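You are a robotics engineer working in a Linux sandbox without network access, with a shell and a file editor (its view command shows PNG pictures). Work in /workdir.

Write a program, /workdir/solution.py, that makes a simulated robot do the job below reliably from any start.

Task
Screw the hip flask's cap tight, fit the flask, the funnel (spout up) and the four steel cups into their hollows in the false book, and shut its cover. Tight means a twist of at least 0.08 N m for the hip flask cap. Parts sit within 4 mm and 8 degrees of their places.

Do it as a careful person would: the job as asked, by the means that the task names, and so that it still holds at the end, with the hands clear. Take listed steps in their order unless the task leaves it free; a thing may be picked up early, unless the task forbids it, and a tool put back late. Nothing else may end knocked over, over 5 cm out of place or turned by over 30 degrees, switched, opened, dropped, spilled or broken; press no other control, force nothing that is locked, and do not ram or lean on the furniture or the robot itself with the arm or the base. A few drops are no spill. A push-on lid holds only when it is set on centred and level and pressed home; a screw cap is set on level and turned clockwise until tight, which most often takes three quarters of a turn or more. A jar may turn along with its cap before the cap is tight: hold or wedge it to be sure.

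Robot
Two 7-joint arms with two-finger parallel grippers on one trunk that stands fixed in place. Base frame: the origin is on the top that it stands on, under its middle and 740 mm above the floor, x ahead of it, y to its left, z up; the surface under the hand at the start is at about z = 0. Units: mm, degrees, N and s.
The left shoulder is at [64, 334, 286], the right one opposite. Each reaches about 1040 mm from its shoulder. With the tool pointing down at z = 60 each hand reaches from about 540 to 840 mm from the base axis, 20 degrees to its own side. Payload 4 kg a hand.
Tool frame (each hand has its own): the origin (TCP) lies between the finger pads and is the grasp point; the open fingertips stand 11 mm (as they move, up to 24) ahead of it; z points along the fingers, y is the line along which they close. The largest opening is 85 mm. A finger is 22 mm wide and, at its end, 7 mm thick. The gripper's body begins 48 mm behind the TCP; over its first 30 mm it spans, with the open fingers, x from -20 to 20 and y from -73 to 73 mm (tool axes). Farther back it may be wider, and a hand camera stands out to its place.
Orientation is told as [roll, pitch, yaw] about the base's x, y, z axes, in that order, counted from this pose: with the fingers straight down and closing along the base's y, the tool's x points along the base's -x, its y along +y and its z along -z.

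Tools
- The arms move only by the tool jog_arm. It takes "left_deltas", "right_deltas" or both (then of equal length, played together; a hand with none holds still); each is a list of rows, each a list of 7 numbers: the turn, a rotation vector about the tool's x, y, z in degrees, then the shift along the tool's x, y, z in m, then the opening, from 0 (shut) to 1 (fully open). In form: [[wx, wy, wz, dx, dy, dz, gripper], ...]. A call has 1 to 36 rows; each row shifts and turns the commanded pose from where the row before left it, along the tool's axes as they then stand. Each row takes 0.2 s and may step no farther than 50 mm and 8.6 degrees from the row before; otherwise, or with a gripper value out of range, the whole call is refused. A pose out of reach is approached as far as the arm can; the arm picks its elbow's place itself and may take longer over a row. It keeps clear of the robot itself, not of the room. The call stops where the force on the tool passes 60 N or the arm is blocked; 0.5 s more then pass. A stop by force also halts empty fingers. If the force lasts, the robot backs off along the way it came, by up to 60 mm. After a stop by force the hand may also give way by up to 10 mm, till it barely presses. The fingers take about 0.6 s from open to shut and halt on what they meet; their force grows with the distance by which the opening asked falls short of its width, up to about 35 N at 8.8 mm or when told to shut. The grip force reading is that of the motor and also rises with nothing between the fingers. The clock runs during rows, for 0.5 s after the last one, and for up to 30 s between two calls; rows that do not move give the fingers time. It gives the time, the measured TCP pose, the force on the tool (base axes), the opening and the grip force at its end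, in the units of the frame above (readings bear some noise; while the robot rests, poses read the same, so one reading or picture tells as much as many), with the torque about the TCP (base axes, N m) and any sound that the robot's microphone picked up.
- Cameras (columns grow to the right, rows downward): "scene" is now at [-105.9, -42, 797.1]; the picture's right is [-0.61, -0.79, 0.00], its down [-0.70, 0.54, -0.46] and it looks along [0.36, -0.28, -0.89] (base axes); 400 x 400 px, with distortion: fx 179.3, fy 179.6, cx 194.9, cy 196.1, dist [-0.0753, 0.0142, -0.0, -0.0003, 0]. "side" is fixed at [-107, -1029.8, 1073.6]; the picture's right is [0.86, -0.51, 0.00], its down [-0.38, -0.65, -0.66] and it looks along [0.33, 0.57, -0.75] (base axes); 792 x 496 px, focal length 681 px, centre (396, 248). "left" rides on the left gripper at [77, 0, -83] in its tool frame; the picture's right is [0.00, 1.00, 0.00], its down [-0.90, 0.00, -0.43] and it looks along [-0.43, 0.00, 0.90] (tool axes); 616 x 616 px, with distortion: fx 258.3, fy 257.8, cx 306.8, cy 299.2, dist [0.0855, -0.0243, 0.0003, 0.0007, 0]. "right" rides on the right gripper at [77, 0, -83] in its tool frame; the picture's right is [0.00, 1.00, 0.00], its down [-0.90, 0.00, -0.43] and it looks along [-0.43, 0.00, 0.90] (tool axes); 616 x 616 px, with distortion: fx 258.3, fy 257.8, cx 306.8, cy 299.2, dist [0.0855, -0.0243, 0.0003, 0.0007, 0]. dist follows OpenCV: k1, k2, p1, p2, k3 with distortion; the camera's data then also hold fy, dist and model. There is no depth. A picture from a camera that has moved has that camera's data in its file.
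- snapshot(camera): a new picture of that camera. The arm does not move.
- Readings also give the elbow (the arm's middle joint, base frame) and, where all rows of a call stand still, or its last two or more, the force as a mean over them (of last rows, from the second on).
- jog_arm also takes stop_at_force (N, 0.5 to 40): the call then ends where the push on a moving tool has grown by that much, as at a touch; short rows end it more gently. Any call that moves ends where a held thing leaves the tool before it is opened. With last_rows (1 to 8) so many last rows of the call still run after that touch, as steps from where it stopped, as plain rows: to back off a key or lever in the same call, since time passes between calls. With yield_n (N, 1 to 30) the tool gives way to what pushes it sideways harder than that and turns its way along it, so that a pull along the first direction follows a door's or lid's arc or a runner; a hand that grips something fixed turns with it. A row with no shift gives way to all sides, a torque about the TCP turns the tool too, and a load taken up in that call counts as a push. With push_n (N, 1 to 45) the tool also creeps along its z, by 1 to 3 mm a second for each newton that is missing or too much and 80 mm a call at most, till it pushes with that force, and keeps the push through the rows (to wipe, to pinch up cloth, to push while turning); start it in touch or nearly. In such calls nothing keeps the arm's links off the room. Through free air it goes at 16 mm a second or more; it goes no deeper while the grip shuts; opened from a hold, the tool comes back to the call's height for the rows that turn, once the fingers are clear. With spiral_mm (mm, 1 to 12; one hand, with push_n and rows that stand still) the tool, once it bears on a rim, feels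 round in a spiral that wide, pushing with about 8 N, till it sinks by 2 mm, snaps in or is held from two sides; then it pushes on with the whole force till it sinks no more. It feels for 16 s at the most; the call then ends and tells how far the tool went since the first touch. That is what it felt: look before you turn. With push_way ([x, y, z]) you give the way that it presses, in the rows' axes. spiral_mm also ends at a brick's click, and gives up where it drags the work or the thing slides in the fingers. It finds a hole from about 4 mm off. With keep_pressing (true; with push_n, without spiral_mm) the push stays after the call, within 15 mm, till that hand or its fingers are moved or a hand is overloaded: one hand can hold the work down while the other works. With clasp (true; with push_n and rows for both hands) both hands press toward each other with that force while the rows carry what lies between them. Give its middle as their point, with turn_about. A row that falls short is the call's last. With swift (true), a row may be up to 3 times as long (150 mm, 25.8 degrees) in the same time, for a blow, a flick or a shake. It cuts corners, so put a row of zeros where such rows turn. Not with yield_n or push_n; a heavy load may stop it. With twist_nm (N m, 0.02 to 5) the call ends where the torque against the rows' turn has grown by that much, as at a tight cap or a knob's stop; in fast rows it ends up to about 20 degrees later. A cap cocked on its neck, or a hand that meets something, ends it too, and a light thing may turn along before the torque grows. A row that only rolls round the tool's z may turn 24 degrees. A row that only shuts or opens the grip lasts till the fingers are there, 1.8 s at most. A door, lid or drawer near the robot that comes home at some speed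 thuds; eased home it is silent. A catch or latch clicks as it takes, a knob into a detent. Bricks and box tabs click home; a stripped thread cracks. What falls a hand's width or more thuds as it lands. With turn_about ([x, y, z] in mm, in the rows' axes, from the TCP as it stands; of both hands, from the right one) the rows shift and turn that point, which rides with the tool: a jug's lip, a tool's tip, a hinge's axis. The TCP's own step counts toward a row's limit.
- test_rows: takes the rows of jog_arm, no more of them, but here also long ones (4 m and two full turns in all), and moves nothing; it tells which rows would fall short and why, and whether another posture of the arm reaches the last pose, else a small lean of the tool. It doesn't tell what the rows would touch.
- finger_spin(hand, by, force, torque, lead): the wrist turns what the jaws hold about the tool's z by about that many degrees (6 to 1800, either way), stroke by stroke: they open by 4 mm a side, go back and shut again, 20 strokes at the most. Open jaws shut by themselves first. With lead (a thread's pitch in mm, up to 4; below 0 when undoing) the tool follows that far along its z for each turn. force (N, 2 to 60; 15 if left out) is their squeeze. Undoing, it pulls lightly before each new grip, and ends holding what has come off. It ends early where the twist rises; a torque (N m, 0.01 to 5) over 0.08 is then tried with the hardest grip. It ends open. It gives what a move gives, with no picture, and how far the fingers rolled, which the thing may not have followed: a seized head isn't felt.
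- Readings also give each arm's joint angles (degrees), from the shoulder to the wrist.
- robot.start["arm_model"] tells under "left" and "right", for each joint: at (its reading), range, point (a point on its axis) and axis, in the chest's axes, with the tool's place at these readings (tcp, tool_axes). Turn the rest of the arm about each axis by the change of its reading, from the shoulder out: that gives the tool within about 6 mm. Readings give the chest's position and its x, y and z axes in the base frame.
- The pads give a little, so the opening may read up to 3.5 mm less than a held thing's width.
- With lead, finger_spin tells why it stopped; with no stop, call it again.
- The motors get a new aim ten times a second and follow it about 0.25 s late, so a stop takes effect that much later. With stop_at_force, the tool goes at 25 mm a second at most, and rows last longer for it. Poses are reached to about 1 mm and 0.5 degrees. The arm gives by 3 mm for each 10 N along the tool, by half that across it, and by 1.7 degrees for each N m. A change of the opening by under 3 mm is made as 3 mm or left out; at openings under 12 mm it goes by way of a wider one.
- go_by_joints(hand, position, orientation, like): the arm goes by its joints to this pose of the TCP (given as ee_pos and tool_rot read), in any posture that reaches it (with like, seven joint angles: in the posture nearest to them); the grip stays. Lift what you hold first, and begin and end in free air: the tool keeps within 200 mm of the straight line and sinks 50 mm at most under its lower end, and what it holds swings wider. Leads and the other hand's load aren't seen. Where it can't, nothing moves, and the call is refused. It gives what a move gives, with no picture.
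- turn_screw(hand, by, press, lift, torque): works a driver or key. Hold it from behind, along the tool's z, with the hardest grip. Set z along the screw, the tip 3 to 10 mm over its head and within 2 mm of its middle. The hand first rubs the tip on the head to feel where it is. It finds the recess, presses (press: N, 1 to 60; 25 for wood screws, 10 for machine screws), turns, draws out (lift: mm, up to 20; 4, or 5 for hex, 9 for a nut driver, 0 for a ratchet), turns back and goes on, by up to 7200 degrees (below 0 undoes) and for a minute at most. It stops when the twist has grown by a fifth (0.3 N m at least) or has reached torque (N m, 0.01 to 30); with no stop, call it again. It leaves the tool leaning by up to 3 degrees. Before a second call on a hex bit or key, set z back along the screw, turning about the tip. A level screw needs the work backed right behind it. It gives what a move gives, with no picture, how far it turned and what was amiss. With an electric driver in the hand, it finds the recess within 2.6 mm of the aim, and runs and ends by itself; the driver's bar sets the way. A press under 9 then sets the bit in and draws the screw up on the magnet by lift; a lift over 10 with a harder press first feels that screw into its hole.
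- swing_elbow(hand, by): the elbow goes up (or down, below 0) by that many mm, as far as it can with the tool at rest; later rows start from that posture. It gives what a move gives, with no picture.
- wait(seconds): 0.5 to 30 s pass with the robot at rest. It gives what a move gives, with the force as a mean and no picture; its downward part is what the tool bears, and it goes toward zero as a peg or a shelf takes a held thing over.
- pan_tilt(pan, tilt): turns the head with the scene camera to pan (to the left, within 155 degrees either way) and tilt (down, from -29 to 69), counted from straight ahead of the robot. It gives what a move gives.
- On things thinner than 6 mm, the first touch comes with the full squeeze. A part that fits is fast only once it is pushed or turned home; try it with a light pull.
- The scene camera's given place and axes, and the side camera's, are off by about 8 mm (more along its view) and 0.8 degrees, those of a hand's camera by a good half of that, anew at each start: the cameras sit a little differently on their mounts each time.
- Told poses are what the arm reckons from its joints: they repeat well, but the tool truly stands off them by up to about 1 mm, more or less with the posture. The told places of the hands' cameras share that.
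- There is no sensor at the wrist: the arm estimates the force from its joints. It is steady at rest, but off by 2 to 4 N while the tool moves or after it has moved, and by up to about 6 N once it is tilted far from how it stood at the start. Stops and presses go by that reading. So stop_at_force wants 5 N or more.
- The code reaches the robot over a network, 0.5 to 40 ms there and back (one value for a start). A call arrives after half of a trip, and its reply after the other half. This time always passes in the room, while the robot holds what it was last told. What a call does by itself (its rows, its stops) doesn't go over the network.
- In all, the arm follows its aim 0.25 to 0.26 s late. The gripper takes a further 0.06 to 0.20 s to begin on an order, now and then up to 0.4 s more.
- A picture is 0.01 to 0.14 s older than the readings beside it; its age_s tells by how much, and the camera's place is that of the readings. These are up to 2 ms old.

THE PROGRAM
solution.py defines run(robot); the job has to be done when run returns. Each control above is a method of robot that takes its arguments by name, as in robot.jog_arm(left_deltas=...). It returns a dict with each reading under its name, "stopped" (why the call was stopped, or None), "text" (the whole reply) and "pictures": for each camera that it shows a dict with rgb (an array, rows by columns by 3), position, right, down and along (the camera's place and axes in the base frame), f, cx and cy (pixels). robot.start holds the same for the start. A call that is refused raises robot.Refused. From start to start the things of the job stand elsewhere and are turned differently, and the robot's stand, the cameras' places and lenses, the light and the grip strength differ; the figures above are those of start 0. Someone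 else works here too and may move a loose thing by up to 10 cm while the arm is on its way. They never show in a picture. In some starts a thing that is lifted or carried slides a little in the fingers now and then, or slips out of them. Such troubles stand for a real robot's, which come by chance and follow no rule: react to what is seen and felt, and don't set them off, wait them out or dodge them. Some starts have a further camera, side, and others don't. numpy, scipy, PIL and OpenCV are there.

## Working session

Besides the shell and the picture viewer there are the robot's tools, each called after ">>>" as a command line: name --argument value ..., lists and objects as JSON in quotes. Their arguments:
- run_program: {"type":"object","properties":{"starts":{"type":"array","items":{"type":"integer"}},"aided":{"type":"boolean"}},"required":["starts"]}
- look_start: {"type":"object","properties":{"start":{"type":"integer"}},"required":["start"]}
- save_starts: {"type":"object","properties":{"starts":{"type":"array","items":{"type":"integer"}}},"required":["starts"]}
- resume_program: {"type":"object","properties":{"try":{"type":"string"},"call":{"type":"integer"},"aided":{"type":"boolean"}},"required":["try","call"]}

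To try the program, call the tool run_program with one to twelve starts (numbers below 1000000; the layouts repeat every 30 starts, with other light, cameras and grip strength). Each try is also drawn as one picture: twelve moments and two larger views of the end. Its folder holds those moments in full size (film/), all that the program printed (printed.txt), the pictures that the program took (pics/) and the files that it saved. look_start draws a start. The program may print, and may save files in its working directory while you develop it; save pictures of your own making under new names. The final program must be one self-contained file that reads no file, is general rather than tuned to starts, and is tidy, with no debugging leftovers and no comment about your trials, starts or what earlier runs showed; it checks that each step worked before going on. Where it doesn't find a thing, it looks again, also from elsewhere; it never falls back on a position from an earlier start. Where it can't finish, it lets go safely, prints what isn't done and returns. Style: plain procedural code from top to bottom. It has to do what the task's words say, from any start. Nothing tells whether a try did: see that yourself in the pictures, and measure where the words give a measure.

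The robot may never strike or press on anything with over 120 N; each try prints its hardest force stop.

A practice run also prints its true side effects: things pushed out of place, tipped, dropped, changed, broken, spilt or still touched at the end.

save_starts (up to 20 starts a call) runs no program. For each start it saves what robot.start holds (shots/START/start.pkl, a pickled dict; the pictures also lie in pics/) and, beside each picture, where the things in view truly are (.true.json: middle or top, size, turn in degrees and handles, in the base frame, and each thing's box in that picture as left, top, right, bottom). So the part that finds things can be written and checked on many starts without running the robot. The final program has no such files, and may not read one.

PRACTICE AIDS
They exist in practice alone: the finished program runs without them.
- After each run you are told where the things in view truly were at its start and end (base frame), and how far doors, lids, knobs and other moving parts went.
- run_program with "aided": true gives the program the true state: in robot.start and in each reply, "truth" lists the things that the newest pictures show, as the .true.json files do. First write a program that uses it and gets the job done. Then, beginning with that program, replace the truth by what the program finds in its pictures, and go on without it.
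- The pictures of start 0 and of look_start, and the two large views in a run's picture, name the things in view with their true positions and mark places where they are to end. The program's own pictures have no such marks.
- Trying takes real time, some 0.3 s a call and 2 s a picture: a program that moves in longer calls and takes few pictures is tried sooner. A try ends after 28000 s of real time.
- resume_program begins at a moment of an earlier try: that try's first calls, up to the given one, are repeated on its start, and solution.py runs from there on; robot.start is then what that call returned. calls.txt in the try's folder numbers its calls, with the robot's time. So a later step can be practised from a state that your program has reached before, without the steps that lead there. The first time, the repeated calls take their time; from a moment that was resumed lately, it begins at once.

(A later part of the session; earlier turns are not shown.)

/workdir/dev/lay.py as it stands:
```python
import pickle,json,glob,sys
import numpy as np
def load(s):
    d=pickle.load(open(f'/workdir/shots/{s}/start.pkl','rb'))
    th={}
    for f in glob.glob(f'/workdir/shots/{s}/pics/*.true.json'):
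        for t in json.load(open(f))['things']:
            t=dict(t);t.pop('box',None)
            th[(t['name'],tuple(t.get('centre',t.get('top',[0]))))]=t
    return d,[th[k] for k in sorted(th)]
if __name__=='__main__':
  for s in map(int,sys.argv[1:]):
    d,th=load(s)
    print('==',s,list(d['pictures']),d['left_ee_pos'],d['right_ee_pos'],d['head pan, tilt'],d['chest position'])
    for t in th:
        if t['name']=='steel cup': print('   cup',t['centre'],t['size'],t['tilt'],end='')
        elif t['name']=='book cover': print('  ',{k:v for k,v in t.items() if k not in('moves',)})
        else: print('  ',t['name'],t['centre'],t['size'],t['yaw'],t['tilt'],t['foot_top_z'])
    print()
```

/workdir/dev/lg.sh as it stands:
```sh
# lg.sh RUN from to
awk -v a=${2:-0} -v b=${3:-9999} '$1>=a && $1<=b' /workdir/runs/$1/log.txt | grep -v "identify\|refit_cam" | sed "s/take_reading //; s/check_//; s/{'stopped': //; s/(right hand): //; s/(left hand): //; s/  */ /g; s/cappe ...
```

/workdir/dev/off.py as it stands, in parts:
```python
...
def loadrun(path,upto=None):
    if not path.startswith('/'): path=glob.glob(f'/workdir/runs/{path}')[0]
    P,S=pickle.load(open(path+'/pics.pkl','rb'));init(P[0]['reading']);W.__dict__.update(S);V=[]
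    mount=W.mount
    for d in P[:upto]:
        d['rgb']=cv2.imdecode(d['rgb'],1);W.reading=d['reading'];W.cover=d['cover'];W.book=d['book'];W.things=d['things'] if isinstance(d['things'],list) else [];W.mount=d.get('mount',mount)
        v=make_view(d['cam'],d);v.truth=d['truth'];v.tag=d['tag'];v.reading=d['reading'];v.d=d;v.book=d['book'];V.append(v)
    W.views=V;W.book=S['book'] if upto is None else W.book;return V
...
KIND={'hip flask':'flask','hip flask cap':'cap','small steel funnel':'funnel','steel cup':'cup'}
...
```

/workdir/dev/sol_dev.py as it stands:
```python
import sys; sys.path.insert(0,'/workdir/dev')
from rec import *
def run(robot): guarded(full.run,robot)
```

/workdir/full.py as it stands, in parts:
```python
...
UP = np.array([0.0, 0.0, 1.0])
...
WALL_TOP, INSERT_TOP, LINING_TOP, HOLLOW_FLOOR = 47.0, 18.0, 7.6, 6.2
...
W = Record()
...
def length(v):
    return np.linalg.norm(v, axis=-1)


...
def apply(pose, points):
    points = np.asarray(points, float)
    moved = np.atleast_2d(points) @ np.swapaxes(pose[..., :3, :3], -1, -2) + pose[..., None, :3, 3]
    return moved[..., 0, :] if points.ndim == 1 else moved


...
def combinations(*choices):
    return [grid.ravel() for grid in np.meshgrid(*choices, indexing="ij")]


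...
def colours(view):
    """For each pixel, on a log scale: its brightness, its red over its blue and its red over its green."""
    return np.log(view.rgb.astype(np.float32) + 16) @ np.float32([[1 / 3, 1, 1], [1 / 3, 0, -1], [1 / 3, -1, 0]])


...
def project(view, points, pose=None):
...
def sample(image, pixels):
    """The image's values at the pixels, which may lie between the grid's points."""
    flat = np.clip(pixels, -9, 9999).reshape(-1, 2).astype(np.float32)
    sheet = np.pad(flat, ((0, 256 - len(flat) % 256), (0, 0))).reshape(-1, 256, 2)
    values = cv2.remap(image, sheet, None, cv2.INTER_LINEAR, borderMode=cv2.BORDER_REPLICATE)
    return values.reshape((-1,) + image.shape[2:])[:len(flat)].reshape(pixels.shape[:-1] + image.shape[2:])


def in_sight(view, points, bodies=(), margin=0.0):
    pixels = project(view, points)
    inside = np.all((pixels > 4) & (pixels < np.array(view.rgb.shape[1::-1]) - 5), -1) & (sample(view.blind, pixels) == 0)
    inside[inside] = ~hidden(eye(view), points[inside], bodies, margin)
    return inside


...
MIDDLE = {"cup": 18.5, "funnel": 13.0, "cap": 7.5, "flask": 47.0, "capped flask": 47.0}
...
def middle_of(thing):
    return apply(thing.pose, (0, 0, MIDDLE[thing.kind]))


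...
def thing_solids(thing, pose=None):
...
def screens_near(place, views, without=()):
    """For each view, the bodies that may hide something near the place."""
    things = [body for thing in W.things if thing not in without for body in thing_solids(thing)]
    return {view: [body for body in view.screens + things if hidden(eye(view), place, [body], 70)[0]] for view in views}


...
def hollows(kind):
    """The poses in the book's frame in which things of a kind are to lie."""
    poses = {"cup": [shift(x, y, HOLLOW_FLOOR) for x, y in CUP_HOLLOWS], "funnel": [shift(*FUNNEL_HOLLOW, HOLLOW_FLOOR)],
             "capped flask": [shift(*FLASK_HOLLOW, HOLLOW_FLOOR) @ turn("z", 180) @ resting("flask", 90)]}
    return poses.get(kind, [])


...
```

```bash
cd /workdir; ls runs/053_start203 runs/053_start203/film; ls runs/053_start201/pics | tail -8; ls runs/053_start209/pics | tail -8; sed -n 1,53p src/00_head.py; grep -n "def hollows" -A14 src/*.py
```

```text
runs/053_start203:
calls.txt
film
film.png
pics
printed.txt
solution.py

runs/053_start203/film:
00_0s.png
01_22s.png
02_51s.png
03_106s.png
04_136s.png
05_172s.png
06_236s.png
07_299s.png
08_373s.png
09_489s.png
10_607s.png
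11_737s.png
468_right.json
468_right.png
471_right.json
471_right.png
478_right.json
478_right.png
490_right.json
490_right.png
423_right.json
423_right.png
426_right.json
426_right.png
433_right.json
433_right.png
444_right.json
444_right.png
"""Screw the cap on a hip flask, pack flask, funnel and cups into a false book and shut it.

Lengths are in mm and angles in degrees. A pose is a 4 x 4 matrix; most functions also take stacks of them.
"""
from functools import lru_cache
from itertools import product

import cv2
import numpy as np
from scipy import ndimage
from scipy.spatial.transform import Rotation

OTHER = {"left": "right", "right": "left"}
UP = np.array([0.0, 0.0, 1.0])

# The arms, planned with the elbow straight up: base turn, shoulder, elbow, forearm roll, wrist bend, hand roll.
UPPER_ARM, FOREARM, HAND_LENGTH = 420.8, 314.3, 309.5
JOINT_SIGNS = {"left": np.array([-1, 1, 1, 1, 1, 1, 1]), "right": np.array([1, 1, -1, 1, -1, 1, -1])}
JOINT_LOW = np.array([-168, -60, 14, -160, -111, -163])
JOINT_HIGH = np.array([168, 120, 142, 160, 111, 163])
FULL_OPENING = 85.0
CAMERA_PLACE = np.array([77.0, 0.0, -83.0])

WORK_LENGTH = 1200.0

# The book, in its own frame: origin under its middle, x from the hinge to the fore edge.
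WALL_TOP, INSERT_TOP, LINING_TOP, HOLLOW_FLOOR = 47.0, 18.0, 7.6, 6.2
HINGE = np.array([-90.0, 0.0, 49.0])
COVER_WIDTH, COVER_OPEN, COVER_UPRIGHT, COVER_AJAR = 180.0, 150.0, 91.0, 3.5
CUP_HOLLOWS = [(47.0, y) for y in (-81.0, -27.0, 27.0, 81.0)]
FUNNEL_HOLLOW, FLASK_HOLLOW = (-29.0, 76.0), (-29.0, -42.4)


class Record:
    """A bundle of named values."""

    def __init__(self, **values):
        vars(self).update(values)


class Trouble(Exception):
    """A step did not work out."""


# What is known of the robot and the room. It is filled in by begin().
W = Record()


def changed(record, **values):
    """A copy of a record with some other values."""
    return Record(**{**vars(record), **values})


src/55_fallen.py:3:def hollows(kind):
src/55_fallen.py-4-    """The poses in the book's frame in which things of a kind are to lie."""
src/55_fallen.py-5-    poses = {"cup": [shift(x, y, HOLLOW_FLOOR) for x, y in CUP_HOLLOWS], "funnel": [shift(*FUNNEL_HOLLOW, HOLLOW_FLOOR)],
src/55_fallen.py-6-             "capped flask": [shift(*FLASK_HOLLOW, HOLLOW_FLOOR) @ turn("z", 180) @ resting("flask", 90)]}
src/55_fallen.py-7-    return poses.get(kind, [])
src/55_fallen.py-8-
src/55_fallen.py-9-
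src/55_fallen.py-10-def empty_hollows(kind):
src/55_fallen.py-11-    filled = [thing.hollow[:3, 3] for thing in W.things if thing.hollow is not None]
src/55_fallen.py-12-    return [hollow for hollow in hollows(kind) if all(length(hollow[:3, 3] - place) > 20 for place in filled)]
src/55_fallen.py-13-
src/55_fallen.py-14-
src/55_fallen.py-15-def has_its_colour(kind, pose, views, bodies):
src/55_fallen.py-16-    """Whether the pictures show steel or leather where the thing's middle would be, not yellow lining, paper or wood."""
src/55_fallen.py-17-    points = apply(pose, MIDDLE[kind] * UP) + np.stack(combinations(*[(-6, 0, 6)] * 3), -1)
```

```bash
cd /workdir && cat > dev/mont.py <<'EOF'
# mont.py out.png RUN:pic ... : montage of a run's own pictures
import sys,cv2,numpy as np,glob
ims=[]
for a in sys.argv[2:]:
    r,n=a.split(':');f=glob.glob(f'/workdir/runs/{r}/pics/{int(n):03d}_*.png')[0]
    im=cv2.resize(cv2.imread(f)[20:420,108:508],(480,480),interpolation=cv2.INTER_CUBIC);cv2.putText(im,a,(4,16),0,.55,(0,255,255),1);ims.append(im)
while len(ims)%3: ims.append(ims[0]*0)
cv2.imwrite(sys.argv[1],np.vstack([np.hstack(ims[i:i+3]) for i in range(0,len(ims),3)]))
EOF
for s in 201 209; do grep snapshot runs/053_start$s/calls.txt | tail -8 | tr '\n' ';'; echo; ls runs/053_start$s/pics/*.png | tail -8 | xargs -n1 basename | tr '\n' ' '; echo; done
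for s in 203 206; do paste <(grep snapshot runs/053_start$s/calls.txt | awk '{print $2}') <(ls runs/053_start$s/pics/*.png | grep -v 000_ | xargs -n1 basename) | awk '$1>290 && $1<400 {printf "%s:%s ",$1,$2}'; echo; done
```

```text
410 681.1 s snapshot;413 686.1 s snapshot;415 688.6 s snapshot;422 696.0 s snapshot;425 697.8 s snapshot;428 702.3 s snapshot;435 716.5 s snapshot;446 737.4 s snapshot;
452_right.png 455_right.png 457_right.png 465_right.png 468_right.png 471_right.png 478_right.png 490_right.png 
369 565.1 s snapshot;372 568.1 s snapshot;374 570.6 s snapshot;381 578.5 s snapshot;384 580.7 s snapshot;387 584.8 s snapshot;393 592.9 s snapshot;404 615.7 s snapshot;
408_right.png 411_right.png 413_right.png 420_right.png 423_right.png 426_right.png 433_right.png 444_right.png 
292.4:176_right.png 311.1:186_right.png 313.4:188_right.png 321.4:196_right.png 322.7:199_right.png 326.7:202_right.png 333.5:207_right.png 337.4:210_right.png 340.2:213_right.png 341.6:216_right.png 346.7:220_right.png 352.5:224_right.png 377.1:230_right.png 381.1:233_right.png 386.0:237_right.png 
290.8:179_right.png 314.3:191_right.png 316.8:194_right.png 323.1:199_right.png 335.7:206_right.png 344.5:215_right.png 353.3:219_right.png 355.9:222_right.png 363.0:228_right.png 365.5:231_right.png 369.5:234_right.png 374.4:238_right.png 376.9:242_right.png 378.7:245_right.png 381.4:248_right.png 386.4:251_right.png 
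```

```bash
cd /workdir && python3 dev/mont.py v/m53a.png 053_start201:471 053_start201:478 053_start201:490 053_start209:426 053_start209:433 053_start209:444 && python3 dev/mont.py v/m53b.png 053_start203:186 053_start203:188 053_start203:196 053_start206:191 053_start206:194 053_start206:199 053_start206:206 053_start206:222 053_start206:228
```

```text
(no output)
```

View /workdir/v/m53a.png

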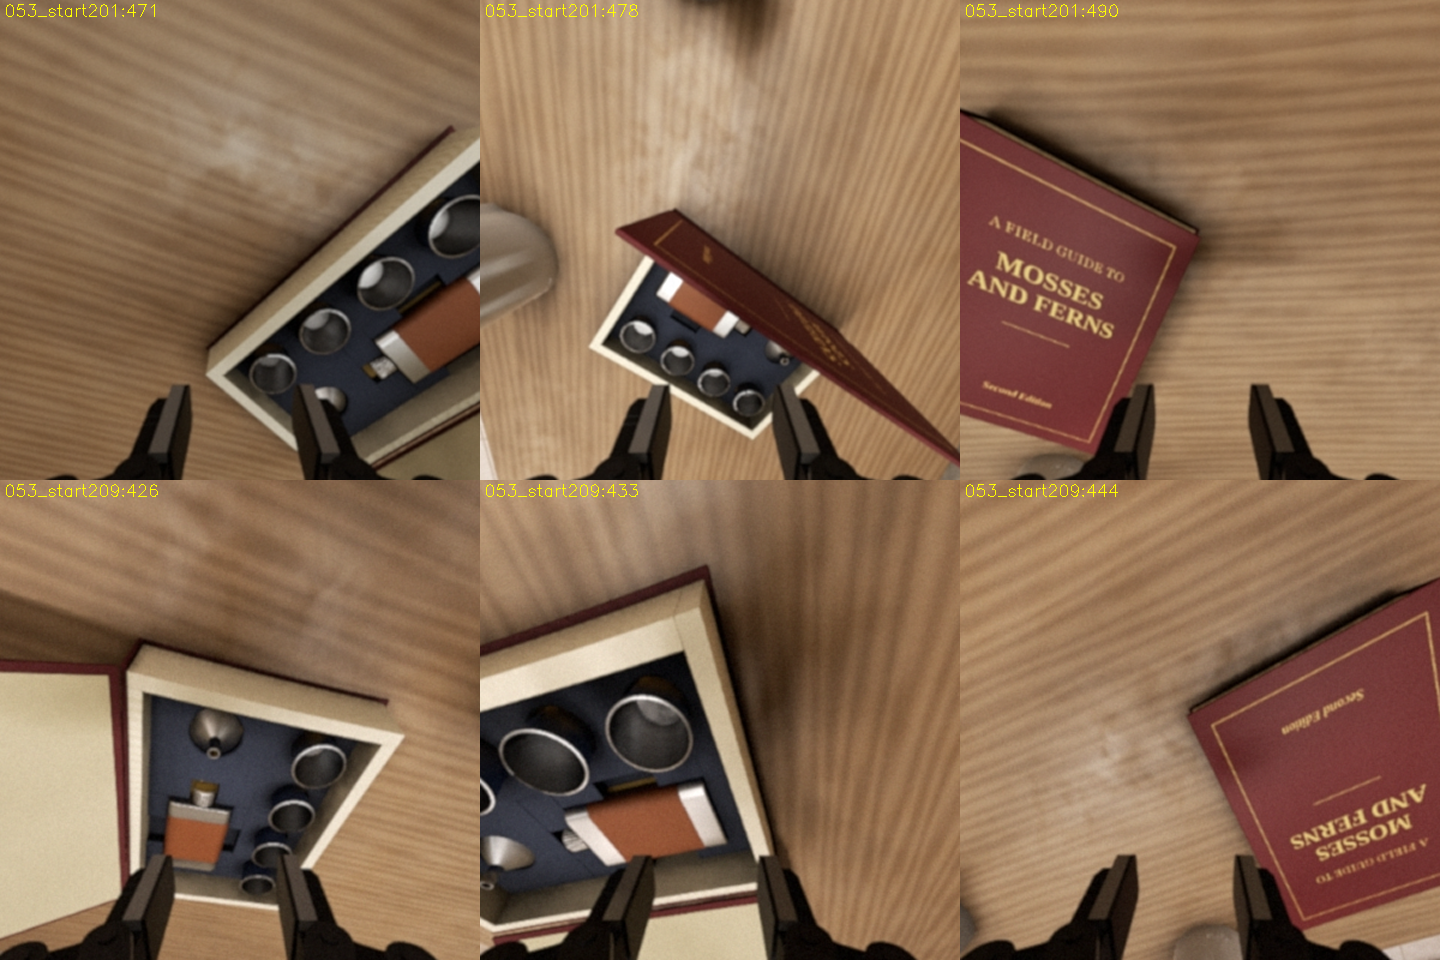

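View /workdir/v/m53b.png

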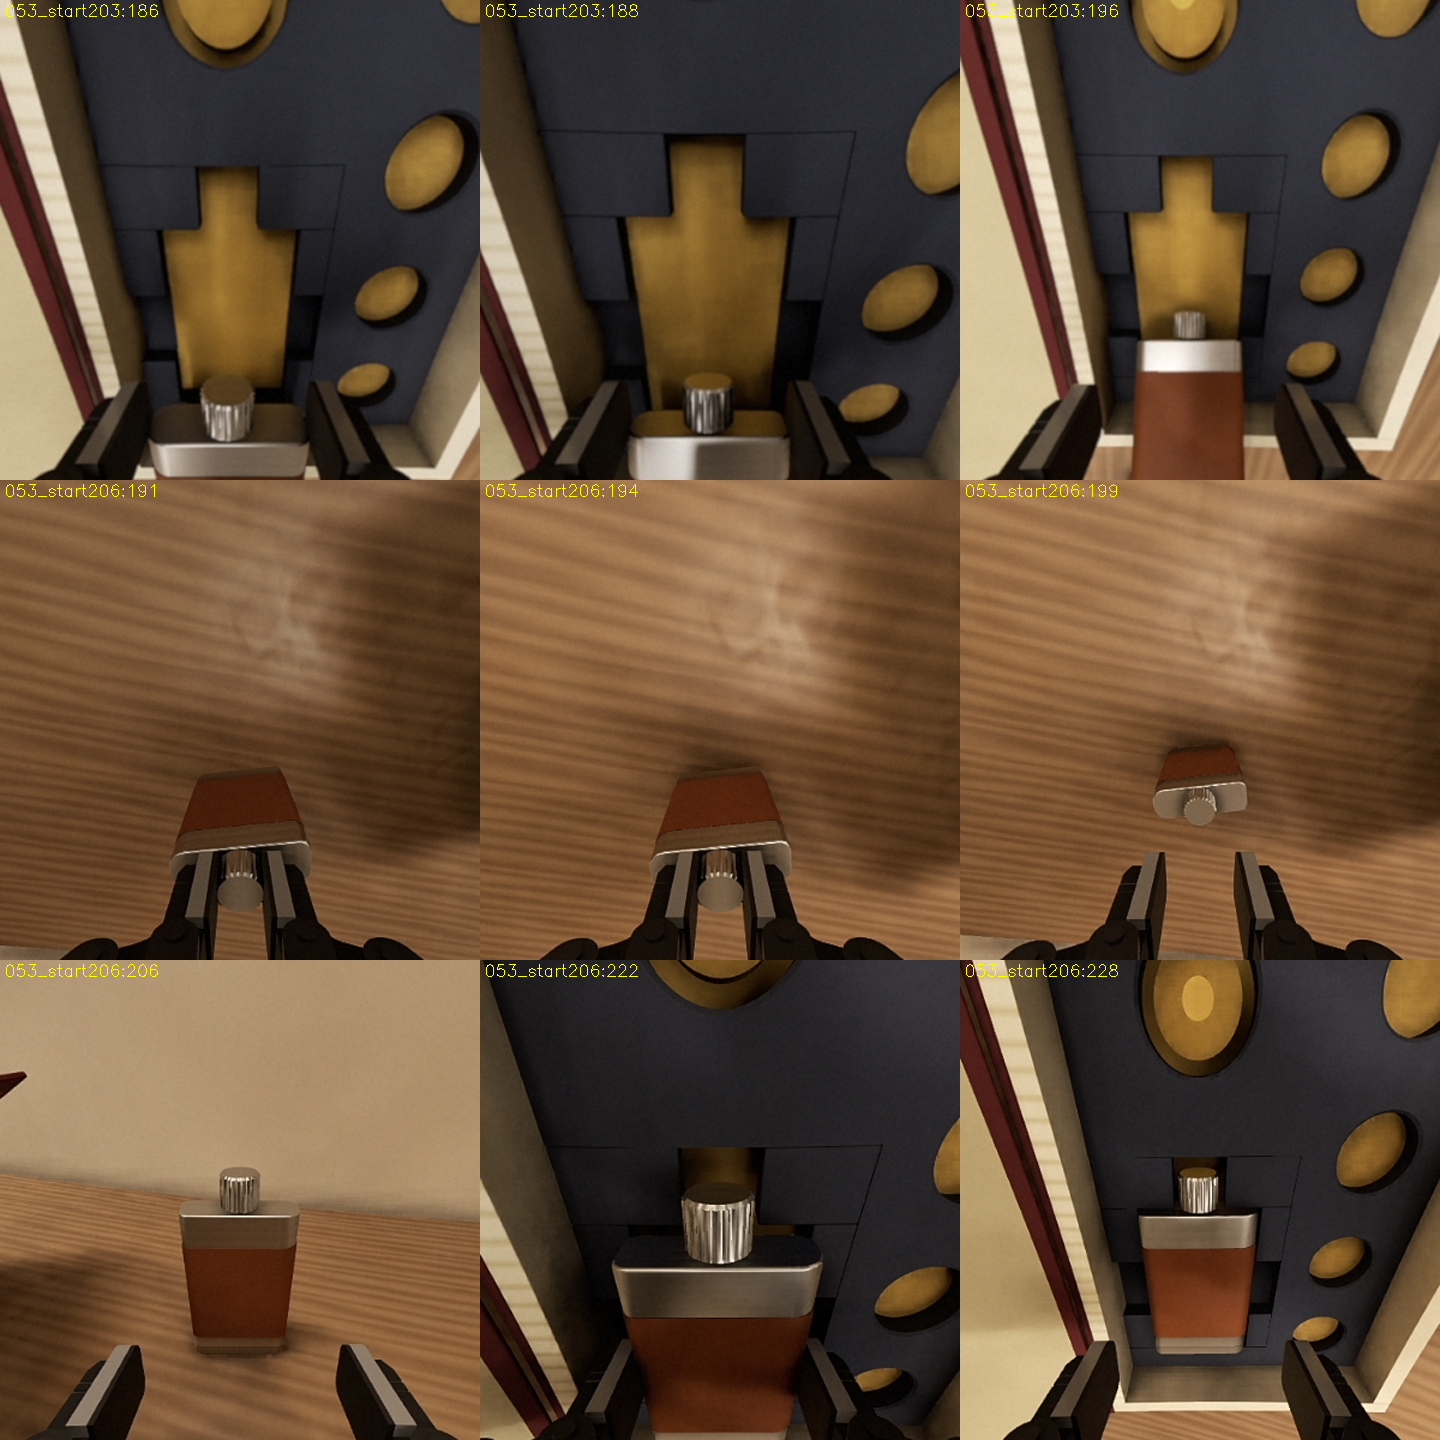

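```bash
cd /workdir && cp dev/sol_dev.py solution.py; ls runs/053_start203/pics/*.png | xargs -n1 basename | awk -F_ '$1>150 && $1<190' | tr '\n' ' '; grep -n "def fit_held" -A48 src/*.py | cut -d- -f3- ; sed -n '/^def seat_scores/,/^def [a-z_]*fallen/p' src/55_fallen.py
```

```text
157_right.png 159_right.png 164_right.png 170_right.png 176_right.png 186_right.png 188_right.png src/50_find.py:113:def fit_held(thing, view):
    """The best pose of a held thing, and its score. That it has slid between the pads is believed only on clear evidence."""
    pads, half = view.tool @ shift(z=16), W.reading[view.name + "_width"] / 2
    view = changed(view, blind=view.blind & view.blind.all(1, keepdims=True))
    bodies = screens_near(pads[:3, 3], [view], [thing])
    bodies[view] += [block(view.tool, (-12, 12), (side * (half + 0.8), side * (half + 15)), (-70, fingertip(2 * half)))
                     for side in (-1, 1)]
    taken, reach = view.tool @ inverse(thing.first_grip), 26 if "flask" in thing.kind else 10
    x, z = combinations(np.arange(-reach, reach + 1, 2), np.arange(-8, 13, 2))
    turned = pads @ turn("y", np.arange(-20, 21, 4)) @ inverse(pads) @ taken
    slid = rough_fits(thing.kind, turned, pads @ shift(x, 0, z) @ inverse(pads), [view], bodies, 5)
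    spread = (0.8, 0.59, 1.1, 3 if thing.kind in ("cup", "funnel") else 1, 2.5, 0)
    starts = [(taken, spread, 0.02), (taken, (1.1, 0.8, *spread[2:]), 0.002)] + [(pose, spread, 0.002) for pose in slid]
    fits = [refine(thing.kind, pose, [view], bodies, pads, *freedom) for pose, *freedom in starts]
    counts = np.array([1 + sum(len(sight[1]) for sight in edges_in_sight(thing.kind, fit[0], [view], bodies)) for fit in fits])
    middle = shift(z=MIDDLE[thing.kind])
    slides = step_between(taken @ middle, np.array([pose for pose, _ in fits]) @ middle)
    doubts = (0.25 if thing.kind == "cap" else 0.1) + 0.003 * (length(slides[:, :3]) + length(slides[:, 3:]) / 2)
    return fits[np.argmax([score for _, score in fits] * np.minimum(counts / counts[0], 1) - np.r_[0, doubts[1:]])]


def unscreened(view, points, bodies, margin):
    """Which points of a fine grid are not behind the bodies, judged by every other one."""
    coarse = hidden(eye(view), points[::2, ::2], bodies, margin)
    return ~np.kron(coarse, np.ones((2, 2), bool))[:len(points), :points.shape[1]]


def oddness(view, points, known):
    """How much the picture changes along the wood's grain at the points of a grid laid along it.

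    It is NaN where the table is unseen or lies behind one of the known bodies.
    """
    if view.odd is None:
        colour = ndimage.gaussian_filter(sample(colours(view), project(view, points)), (0.8, 0.8, 0), order=(1, 0, 0))
        seen = in_sight(view, points) & (length(points - eye(view)) < 600)
        seen &= unscreened(view, points, view.screens + [block(W.book, (-90, 90), (-122, 122), (0, WALL_TOP))], 6)
        view.odd = np.float32(length(colour * [1, 1.5, 0.7]) * 12 - 0.25).clip(0, 1), ndimage.binary_erosion(seen, iterations=2)
    odd, seen = view.odd
    free = unscreened(view, points, known, 4)
    share = ndimage.gaussian_filter(seen.astype(np.float32), 4)
    return np.where(free & (share > 0.6), ndimage.gaussian_filter(odd * (seen & free), 4), np.nan)


def odd_places(views, pitch=2.5):
    """Places on the table where the pictures show something other than wood and the known things, the clearest first."""
    corners = apply(turn("z", -W.grain) @ W.table, [(x, y, 0) for x in W.table_x for y in W.table_y])
    points = grid_points(turn("z", W.grain), *np.c_[corners.min(0), corners.max(0)][:2], pitch, 14)
    known = [body for thing in W.things for body in thing_solids(thing)]
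    odd = np.ma.masked_invalid([oddness(view, points, known) for view in views])
def seat_scores(thing, views, bodies):
    """How well a thing fits the pictures when seated in its hollow, and when raised or caught askew on the rim."""
    kind, seat = thing.kind, W.book @ thing.hollow
    heading, lean = combinations(range(0, 360, 30), (7.5, 12) if "flask" in kind else (15, 23, 31, 39))
    mouth = W.book @ shift(*apply(thing.hollow, MIDDLE[kind] * UP)[:2], INSERT_TOP) @ turn("z", heading)
    askew = mouth @ turn("x", lean) @ inverse(mouth) @ seat
    askew = shift(z=HOLLOW_FLOOR - apply(askew, hull_points(kind))[..., 2].min(1)) @ askew
    shifts = shift(*combinations(*[np.arange(-4.5, 5, 1.5)] * 2))
    scores, spread = [0.0, 0.0], (0.8, 0.8, 0.8, 1.9, 1.9, 1.9 * ("flask" in kind))
    for pose in [seat] + rough_fits(kind, np.vstack([askew, shift(z=(8, 12)) @ seat]), shifts, views, bodies, 4):
        pose, score = refine(kind, pose, views, bodies, pose @ shift(z=MIDDLE[kind]), spread, 0.004)
        off = length(apply(pose, MIDDLE[kind] * UP) - apply(seat, MIDDLE[kind] * UP))
        amiss = int(off > 4 or angle_between(pose[:3, 2], seat[:3, 2]) > (5 if "flask" in kind else 15))
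        scores[amiss] = max(scores[amiss], score)
    return scores


def sits_in_hollow(thing, views, least=0.35):
    """Whether the pictures show the thing well seated in its hollow."""
    seat, doubt = W.book @ thing.hollow, 0.22 if thing.kind == "cup" else 0.06
    bodies = screens_near(apply(seat, MIDDLE[thing.kind] * UP), views, [thing])
    seated, amiss = seat_scores(thing, views, bodies)
    return seated > max(least, amiss - doubt) and has_its_colour(thing.kind, seat, views, bodies)


def relief(place, reach):
    """The height of the book, its cover and the things, for each mm of the book's frame within reach of a place in it."""
    corner = np.array([place[0] - reach, place[1] - reach, 0])
    x, y = np.mgrid[:2 * reach, :2 * reach] + corner[:2, None, None]
    sunk = (np.abs(x - FLASK_HOLLOW[0]) < np.where(y < 6, 30, 12)) & (np.abs(y + 31) < 60)
    for (a, b), radius in [(FUNNEL_HOLLOW, 20.4)] + [(hollow, 16.2) for hollow in CUP_HOLLOWS]:
        sunk |= np.hypot(x - a, y - b) < radius
    out, slope = HINGE[0] - x, np.radians(180 - W.cover)
    on_cover = (out > 0) & (out < COVER_WIDTH * np.cos(slope)) & (np.abs(y) < 122) & (W.cover > 120)
    height = np.select([sunk, (np.abs(x) < 78) & (np.abs(y) < 111), (np.abs(x + 2) < 89) & (np.abs(y) < 119), on_cover],
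                       [HOLLOW_FLOOR, INSERT_TOP, WALL_TOP, HINGE[2] + 2.5 + out * np.tan(slope)])
    for thing in W.things:
        points = apply(inverse(W.book) @ thing.pose, skin_points(thing.kind, 1.0)) - corner
        points = points[np.all((points[:, :2] > 0) & (points[:, :2] < height.shape), 1) & (thing.grip is None)]
        np.maximum.at(height, tuple(points[:, :2].astype(int).T), points[:, 2])
    return height.astype(np.float32)


def attitudes(kind):
    """The ways in which a thing may lie on uneven ground, with its middle at the origin."""
    if "flask" in kind:
        yaw, lean, roll = np.hstack([combinations(range(0, 360, 10), range(42, 139, 12), range(-75, 91, 15)),
                                     combinations(range(0, 180, 10), 0, 0)])
    else:
        yaw, lean, roll = np.array([(yaw, lean, 0) for lean in np.linspace(0, 180, 14) for yaw
                                    in np.linspace(0, 360, 1 + int(24 * np.sin(np.radians(lean))), endpoint=False)]).T
    return turn("z", yaw) @ turn("x", lean) @ turn("z", roll) @ shift(z=-MIDDLE[kind])


def rough_falls(kind, views, place, bodies):
    """For each attitude, the best (score, pose) of a thing that lies on whatever is there, near a place in the book's frame.

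    A pose counts the less, the farther one of its halves is from bearing on anything.
    """
    height, skin = relief(place, 120), skin_points(kind, 7 if "flask" in kind else 4)
    x, y = combinations(*[np.arange(-42, 43, 3)] * 2)
    for attitude in attitudes(kind):
        points = apply(attitude, skin)
        i, j = (0.94 * points[:, :2] + 120).round().astype(int).T
        borne = height[i[:, None] + x, j[:, None] + y] - points[:, 2:].astype(np.float32)
        z = np.array([borne[points @ side > -4].max(0) for side in turn("z", np.arange(0, 360, 60))[:, :3, 0]])
        places = apply(W.book, np.c_[x + place[0], y + place[1], z.max(0)])
        pose = frame(np.median(places, 0) + 15 * UP, (W.book @ attitude)[:3, :3]) @ shift(z=-MIDDLE[kind])
        shifts = frame(places - apply(pose, MIDDLE[kind] * UP))
        scores = agreement(edges_in_sight(kind, pose, views, bodies), shifts, 1.6)
        scores -= np.maximum(np.ptp(z, axis=0) - 6, 0) / 100
        yield scores.max(), shifts[np.argmax(scores)] @ pose


def without_known_edges(view):
    """A copy of a view in which the edges of the book and of the things that are known go unheeded."""
    keep = np.ones(view.blind.shape, np.float32)
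    edges = [(W.book, points, np.cross(UP, brighter)) for points, brighter in [book_edges(apply(inverse(W.book), eye(view)))]]
    edges += [(thing.pose, *outline(thing.kind, apply(inverse(thing.pose), eye(view)))) for thing in W.things]
    for pose, points, along in edges:
        ends = project(view, apply(pose, points[:, None] + [[-4], [4]] * along[:, None]))
        cv2.polylines(keep, ends.clip(-999, 9999).round().astype(np.int32), False, 0, 3)
    return changed(view, heeded=keep)


def refine_fallen(kind, pose, views):
```

>>> run_program --starts '[203,206]' --aided true

```text
start 203: the program ran to its end; ended at 516 s after 346 calls; force stops 0; side effects: none; picture: runs/054_start203/film.png
truly, at the start (base frame, mm): false book middle [371.0, -274.0, 24.0], turned 49.0 degrees; hip flask middle [526.0, -571.0, 53.0], turned -37.0 degrees; small steel funnel middle [317.0, -606.0, 19.0], turned -110.0 degrees; steel cup middle [482.0, -465.0, 18.0], turned -126.0 degrees; steel cup middle [558.0, -681.0, 18.0], turned -117.0 degrees; steel cup middle [165.0, -266.0, 18.0], turned 114.0 degrees; steel cup middle [197.0, -128.0, 18.0], turned 158.0 degrees; hip flask cap middle [548.0, -528.0, 8.0], turned -102.0 degrees; book cover middle [260.0, -400.0, 94.0], turned to 150.0 degrees (shut 0.0, open 150.0)
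truly, at the end (base frame, mm): false book middle [373.0, -272.0, 24.0], turned 48.0 degrees; hip flask middle [380.0, -319.0, 16.0], turned -132.0 degrees; small steel funnel middle [297.0, -244.0, 25.0], turned -77.0 degrees; steel cup middle [425.0, -256.0, 24.0], turned -47.0 degrees; steel cup middle [384.0, -220.0, 24.0], turned 10.0 degrees; steel cup middle [465.0, -292.0, 24.0], turned 178.0 degrees; steel cup middle [344.0, -185.0, 24.0], turned 83.0 degrees; hip flask cap middle [342.0, -285.0, 16.0], turned -132.0 degrees
truly, parts that move: book cover turns from 0 (shut) to 150 (open) degrees: 150 at the start, -0 to 150 on the way, -0 at the end
At 251 s: the capped flask has slipped out of the fingers.
The job is done.
real 613 sim 516.1 MB 310

start 206: the program ran to its end; ended at 669 s after 402 calls; force stops 0; side effects: none; picture: runs/054_start206/film.png
truly, at the start (base frame, mm): false book middle [386.0, -358.0, 24.0], turned 160.0 degrees; hip flask middle [499.0, -662.0, 53.0], turned 66.0 degrees; small steel funnel middle [288.0, -543.0, 19.0], turned -2.0 degrees; steel cup middle [496.0, -760.0, 18.0], turned -25.0 degrees; steel cup middle [400.0, -728.0, 18.0], turned -115.0 degrees; steel cup middle [149.0, -308.0, 18.0], turned 72.0 degrees; steel cup middle [51.0, -225.0, 18.0], turned -89.0 degrees; hip flask cap middle [114.0, -443.0, 8.0], turned -152.0 degrees; book cover middle [544.0, -416.0, 94.0], turned to 150.0 degrees (shut 0.0, open 150.0)
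truly, at the end (base frame, mm): false book middle [386.0, -359.0, 24.0], turned 160.0 degrees; hip flask middle [427.0, -335.0, 16.0], turned 160.0 degrees; small steel funnel middle [389.0, -440.0, 25.0], turned -7.0 degrees; steel cup middle [353.0, -318.0, 24.0], turned 90.0 degrees; steel cup middle [334.0, -369.0, 24.0], turned 150.0 degrees; steel cup middle [370.0, -267.0, 24.0], turned -8.0 degrees; steel cup middle [316.0, -419.0, 24.0], turned -139.0 degrees; hip flask cap middle [410.0, -383.0, 16.0], turned 160.0 degrees
truly, parts that move: book cover turns from 0 (shut) to 150 (open) degrees: 150 at the start, -0 to 150 on the way, -0 at the end
At 343 s: the capped flask does not sit in its hollow.
The job is done.
real 844 sim 669.4 MB 342
```

```bash
cd /workdir/dev && sh lg.sh 054_start206 300 440 200 | grep -v go_by; cat t11.py; cat pv.py; cd ..; python3 dev/mont.py v/m53c.png 053_start203:164 053_start203:170 053_start203:176
```

```text
302.4 swing_elbow right -> 305.1
305.1 resting G [0.71, 0.72] err[ 0.2 -0.3 0. ] tilt 0/0 
309.3 take right G tilt 78 w 58.0
311.0 held 0.65 w58.0 [-0.1 0.7 -0.5 0.3] err[-0.4 -1.1 -0.2] tilt 0/0 pic31 
319.9 swing_elbow right -> 321.0
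321.0 held 0.64 w58.0 [ 0.1 0.7 -0.5 -0.2] err[-0.6 0.2 0.4] tilt 91/91 pic32 
323.5 held 0.61 w58.0 [ 0. 0.1 -0.2 -0.3] err[-0.8 -0.3 0.5] tilt 90/90 pic33 
329.1 right [427.4, -332.2, 32.4] 'row 6 FORCE'} 
332.8 sits_in_hollow G n1 0.72 0.56 False 
342.3 swing_elbow right -> 343.4
343.4 sits_in_hollow G n3 0.66 0.00 False 
343.4 set_down TROUBLE the G does not sit in its hollow [0.66, 0.0]
343.4 back_off 
384.4 swing_elbow right -> 386.5
386.5 find_things missing ['G'] pics 44 (40s)
401.1 sits_in_hollow G n3 0.63 0.00 False 
401.1 fit_fallen G 0.40 [-73 -63 76] err[52.5 15.3 59.6] tilt 94/90 pics 47 (90s) MB 329
437.6 swing_elbow right -> 439.2
439.2 borne_out G False err[47.8 3.8 60.5] tilt 86/90 
# t11.py RUN:idx ... : held crops, raw / as taken / fitted
from t10 import *
want=[a.split(':') for a in sys.argv[1:]];A=[];B=[]
for run,i,v,t,x in cases(sorted({w[0] for w in want})):
    if [run,str(i)] in want:
        p,s=fit_held(t,v)[:2];v.blind[:]=0;half=45 if 'flask' in t.kind else 20 if t.kind=='cap' else 30
        A.append(crop(v,t.kind,t.pose,260,half,False));B.append(crop(v,t.kind,t.pose,260,half))
tile(A+B,len(A),'a')
# pv.py RUN idx... : pictures with the believed outlines
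from off import *
V=loadrun(sys.argv[1]);ims=[]
for i in map(int,sys.argv[2:]):
    v=V[i];W.mount=v.d['mount'];im=v.rgb[...,::-1].copy()
    for t in v.d['things']:
        p=apply(t.pose,outline(t.kind,apply(inverse(t.pose),eye(v)))[0])
        for q,o in zip(project(v,p),in_sight(v,p,v.screens)): cv2.circle(im,np.clip(q*16,-9999,99999).round().astype(int).tolist(),14,(0,255,0) if o else (0,0,255),-1,cv2.LINE_AA,4)
    cv2.putText(im,f'{i} {v.tag[-3:-1]}',(5,20),0,.6,(255,0,0),2)
    n=616 if len(sys.argv)<5 else 420;ims.append(cv2.resize(im,(n,n),interpolation=cv2.INTER_AREA))
tile(ims,min(3,len(ims)),'a')
```

View /workdir/v/m53c.png

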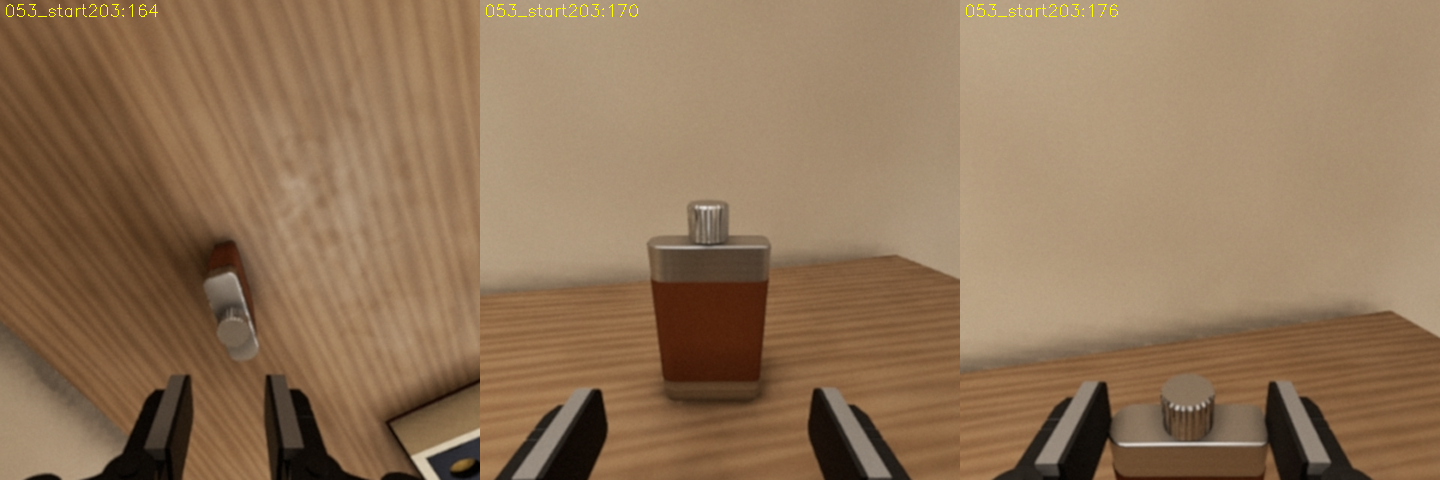

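```bash
cd /workdir/dev; sed -n '/^def has_its_colour/,/^def seat_scores/p' ../src/55_fallen.py; grep -n "has_its_colour" ../src/*.py; grep -n "def colours" -A10 ../src/*.py; grep -ln has_its_colour t*.py; cat off.py; sh lg.sh 054_start206 440 700 200 | grep -v "go_by\|swing_e" | grep " G \|find_things"
```

```text
def has_its_colour(kind, pose, views, bodies):
    """Whether the pictures show steel or leather where the thing's middle would be, not yellow lining, paper or wood."""
    points = apply(pose, MIDDLE[kind] * UP) + np.stack(combinations(*[(-6, 0, 6)] * 3), -1)
    seen = np.vstack([sample(colours(view), project(view, points))[in_sight(view, points, bodies[view])] for view in views])
    return len(seen) > 0 and np.median(seen @ (0, 1, -1 if "flask" in kind else 0)) < 0.45


def seat_scores(thing, views, bodies):
../src/55_fallen.py:15:def has_its_colour(kind, pose, views, bodies):
../src/55_fallen.py:44:    return seated > max(least, amiss - doubt) and has_its_colour(thing.kind, seat, views, bodies)
../src/55_fallen.py:144:              if has_its_colour(kind, pose, views, bodies) and distance_to(book_solids()[-1], apply(pose, MIDDLE[kind] * UP)) > 4]
../src/30_cam.py:31:def colours(view):
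../src/30_cam.py-32-    """For each pixel, on a log scale: its brightness, its red over its blue and its red over its green."""
../src/30_cam.py-33-    return np.log(view.rgb.astype(np.float32) + 16) @ np.float32([[1 / 3, 1, 1], [1 / 3, 0, -1], [1 / 3, -1, 0]])
../src/30_cam.py-34-
../src/30_cam.py-35-
../src/30_cam.py-36-def camera(view):
../src/30_cam.py-37-    return view.told @ W.mount[view.name] if view.name in W.mount else view.told
../src/30_cam.py-38-
../src/30_cam.py-39-
../src/30_cam.py-40-def eye(view):
../src/30_cam.py-41-    return camera(view)[:3, 3]
import sys,pickle,time,glob; sys.path.insert(0,'/workdir')
import full
from full import *
from lay import load
np.set_printoptions(precision=1,suppress=True,linewidth=170)
def init(r):
    W.reading=r;W.mount={h:np.eye(4) for h in OTHER}
    W.shoulder={'left':np.array([60,330,285.8]),'right':np.array([60,-330,285.8])};W.head=np.array([-150,-20,800.])
    W.aim={h:tool_pose(h) for h in OTHER};W.opening={h:85. for h in OTHER};W.held={h:None for h in OTHER}
    W.things=[];W.walls=[];W.clutter=[];W.cover=150.;W.book=None
def tile(ims,cols,name):
    H=max(i.shape[0] for i in ims);Wd=max(i.shape[1] for i in ims)
    ims=[np.pad(i,((0,H-i.shape[0]),(0,Wd-i.shape[1]),(0,0))) for i in ims]
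    while len(ims)%cols: ims.append(ims[0]*0)
    cv2.imwrite(f'/workdir/v/{name}.png',np.vstack([np.hstack(ims[i:i+cols]) for i in range(0,len(ims),cols)]))
def yaw_of(T): return np.degrees(np.arctan2(T[1,0],T[0,0]))
def loadrun(path,upto=None):
    if not path.startswith('/'): path=glob.glob(f'/workdir/runs/{path}')[0]
    P,S=pickle.load(open(path+'/pics.pkl','rb'));init(P[0]['reading']);W.__dict__.update(S);V=[]
    mount=W.mount
    for d in P[:upto]:
        d['rgb']=cv2.imdecode(d['rgb'],1);W.reading=d['reading'];W.cover=d['cover'];W.book=d['book'];W.things=d['things'] if isinstance(d['things'],list) else [];W.mount=d.get('mount',mount)
        v=make_view(d['cam'],d);v.truth=d['truth'];v.tag=d['tag'];v.reading=d['reading'];v.d=d;v.book=d['book'];V.append(v)
    W.views=V;W.book=S['book'] if upto is None else W.book;return V
def small(v,n=300): return cv2.resize(v.rgb[...,::-1],(n,n),interpolation=cv2.INTER_AREA)
KIND={'hip flask':'flask','hip flask cap':'cap','small steel funnel':'funnel','steel cup':'cup'}
def truths(V):
    D={}
    for v in V:
        for t in v.truth or []:
            if t['name'] in KIND: D[(t['name'],round(t['centre'][0]/10),round(t['centre'][1]/10))]=t
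    return list(D.values())
def crop(v,kind,pose,n=200,half=None,draw=True):
    c=apply(pose,MIDDLE[kind]*UP);p=project(v,c);half=half or (70 if 'flask' in kind else 35)
    r=half*v.focal[0]/max(apply(inverse(camera(v)),c)[2],50);s=n/2/r
    M=np.array([[s,0,n/2-s*p[0]],[0,s,n/2-s*p[1]]]);im=cv2.warpAffine(v.rgb[...,::-1].copy(),M,(n,n),flags=cv2.INTER_CUBIC)
    if draw:
        pts=apply(pose,outline(kind,apply(inverse(pose),eye(v)))[0]);ok=in_sight(v,pts,v.screens)
        for q,o in zip(project(v,pts)@M[:,:2].T+M[:,2],ok): cv2.circle(im,np.clip(q*16,-9999,99999).round().astype(int).tolist(),16,(0,255,0) if o else (0,0,255),-1,cv2.LINE_AA,4)
    return im
def recal(V):
    h=V[0].name;U=[v for v in V if v.name==h and fit_book([v],W.book,(4,3))[1]>120];W.book=fit_book(U,W.book,(4,3,2,2),h)[0]
def state(run,idx):
    d=pickle.load(open(f'/workdir/runs/{run}/pics.pkl','rb'))[0][idx]
    full.begin(Record(start=d['reading']));vars(W).update(d['state']);W.things=[changed(t) for t in d['things']]
    W.held={h:(W.things[d['held'][h][0]] if d['held'][h] else None) for h in OTHER}
def calls(run): return pickle.load(open(f'/workdir/runs/{run}/calls.pkl','rb'))
455.4 sits_in_hollow G n3 0.61 0.48 True 
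607.8 sits_in_hollow G n3 0.62 0.00 False 
627.6 sits_in_hollow G n3 0.71 0.49 True 
```

```bash
cd /workdir/dev && cat > t40.py <<'EOF'
# colour at hollows, filled or empty (by truth), over all aided runs
from off import *
import os
R=[]
for path in sorted(glob.glob('/workdir/runs/0[345]*/pics.pkl')):
    run=path.split('/')[-2]
    if run<'033': continue
    try: V=loadrun(run)
    except Exception as e: continue
    for i,v in enumerate(V):
        if v.book is None or not v.truth or not set(v.tag)&{'set_down','inspect_book','check_seated','close_views','search_fallen'}: continue
        if any(v.d['held'].values()): continue
        W.book=v.book;W.cover=v.d['cover'];W.mount=v.d['mount'];W.things=v.d['things']
        if W.cover<80: continue
        C=colours(v)
        ins=apply(W.book,np.array([(x,y,INSERT_TOP) for x in(-68,14) for y in (-100,-75,0,30,50,100)]+[(-29,42,INSERT_TOP),(-5,30,18),(-55,30,18)]))
        ok=in_sight(v,ins,v.screens+[b for t in W.things for b in thing_solids(t)])
        ref=np.median(sample(C,project(v,ins))[ok],0) if ok.sum()>2 else np.full(3,np.nan)
        for kind in('capped flask','funnel','cup'):
            for h in hollows(kind):
                pose=W.book@h;mid=apply(pose,MIDDLE[kind]*UP)
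                d=min([length(mid-t['centre']) for t in v.truth if t['name'] in KIND]+[999])
                believed=any(t.hollow is not None and length(middle_of(t)-mid)<10 for t in W.things)
                if d<5 and believed: filled=1
                elif d>45 and not believed and all(length(middle_of(t)-mid)>45 for t in W.things): filled=0
                else: continue
                me=[t for t in W.things if length(middle_of(t)-mid)<10]
                pts=mid+np.stack(combinations(*[(-6,0,6)]*3),-1);ok=in_sight(v,pts,screens_near(mid,[v],me)[v])
                if ok.sum()>8: R.append((run,i,kind,filled,np.median(sample(C,project(v,pts))[ok],0),ref))
pickle.dump(R,open('/tmp/col.pkl','wb'));print(len(R))
EOF
time timeout 560 python3 t40.py
```

```text
Traceback (most recent call last):
  File "/workdir/dev/t40.py", line 28, in <module>
    pts=mid+np.stack(combinations(*[(-6,0,6)]*3),-1);ok=in_sight(v,pts,screens_near(mid,[v],me)[v])
                                                                       ~~~~~~~~~~~~^^^^^^^^^^^^
  File "/workdir/full.py", line 958, in screens_near
    things = [body for thing in W.things if thing not in without for body in thing_solids(thing)]
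                                            ^^^^^^^^^^^^^^^^^^^^
ValueError: The truth value of an array with more than one element is ambiguous. Use a.any() or a.all()

real	0m1.048s
user	0m1.071s
sys	0m0.109s
```

```bash
cd /workdir/dev && sed -i "s/W.things=v.d\['things'\]/W.things=[changed(t) for t in v.d['things']]/" t40.py && time timeout 560 python3 t40.py && python3 - <<'EOF'
import pickle,numpy as np
np.set_printoptions(precision=2,suppress=True,linewidth=170)
R=pickle.load(open('/tmp/col.pkl','rb'))
q=[0,1,10,50,90,99,100]
for kind in('capped flask','funnel','cup'):
    for f in(1,0):
        X=[r for r in R if r[2]==kind and r[3]==f];c=np.array([r[4] for r in X]);ref=np.array([r[5] for r in X])
        print(kind,f,len(X))
        for name,v in(('R/B',c[:,1]),('R/G',c[:,2]),('G/B',c[:,1]-c[:,2]),('G/B-R/G',c[:,1]-2*c[:,2]),('rel R/B',(c-ref)[:,1])): print('   ',name.ljust(8),np.nanpercentile(v,q))
print(np.nanpercentile([r[5] for r in R],q,axis=0).T)
print([ (r[1],r[2],r[3],r[4]) for r in R if r[0]=='054_start206' and r[1] in (34,35)])
EOF
```

```text
4127
capped flask 1 158
    R/B      [0.14 0.22 0.73 0.87 0.98 1.06 1.07]
    R/G      [0.07 0.1  0.44 0.5  0.55 0.58 0.59]
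    G/B      [0.07 0.12 0.29 0.37 0.43 0.49 0.51]
    G/B-R/G  [-0.18 -0.18 -0.17 -0.13 -0.08  0.01  0.07]
    rel R/B  [0.32 0.39 0.89 0.99 1.09 1.18 1.22]
capped flask 0 296
    R/B      [0.   0.41 0.62 0.73 0.84 0.99 1.03]
    R/G      [0.   0.05 0.1  0.14 0.2  0.29 0.47]
    G/B      [0.   0.29 0.51 0.59 0.65 0.74 0.77]
    G/B-R/G  [-0.16 -0.04  0.4   0.44  0.5   0.51  0.51]
    rel R/B  [0.07 0.57 0.77 0.91 1.   1.13 1.18]
funnel 1 0
real	1m36.500s
user	1m32.899s
sys	0m2.976s
Traceback (most recent call last):
  File "<stdin>", line 9, in <module>
IndexError: too many indices for array: array is 1-dimensional, but 2 were indexed
```

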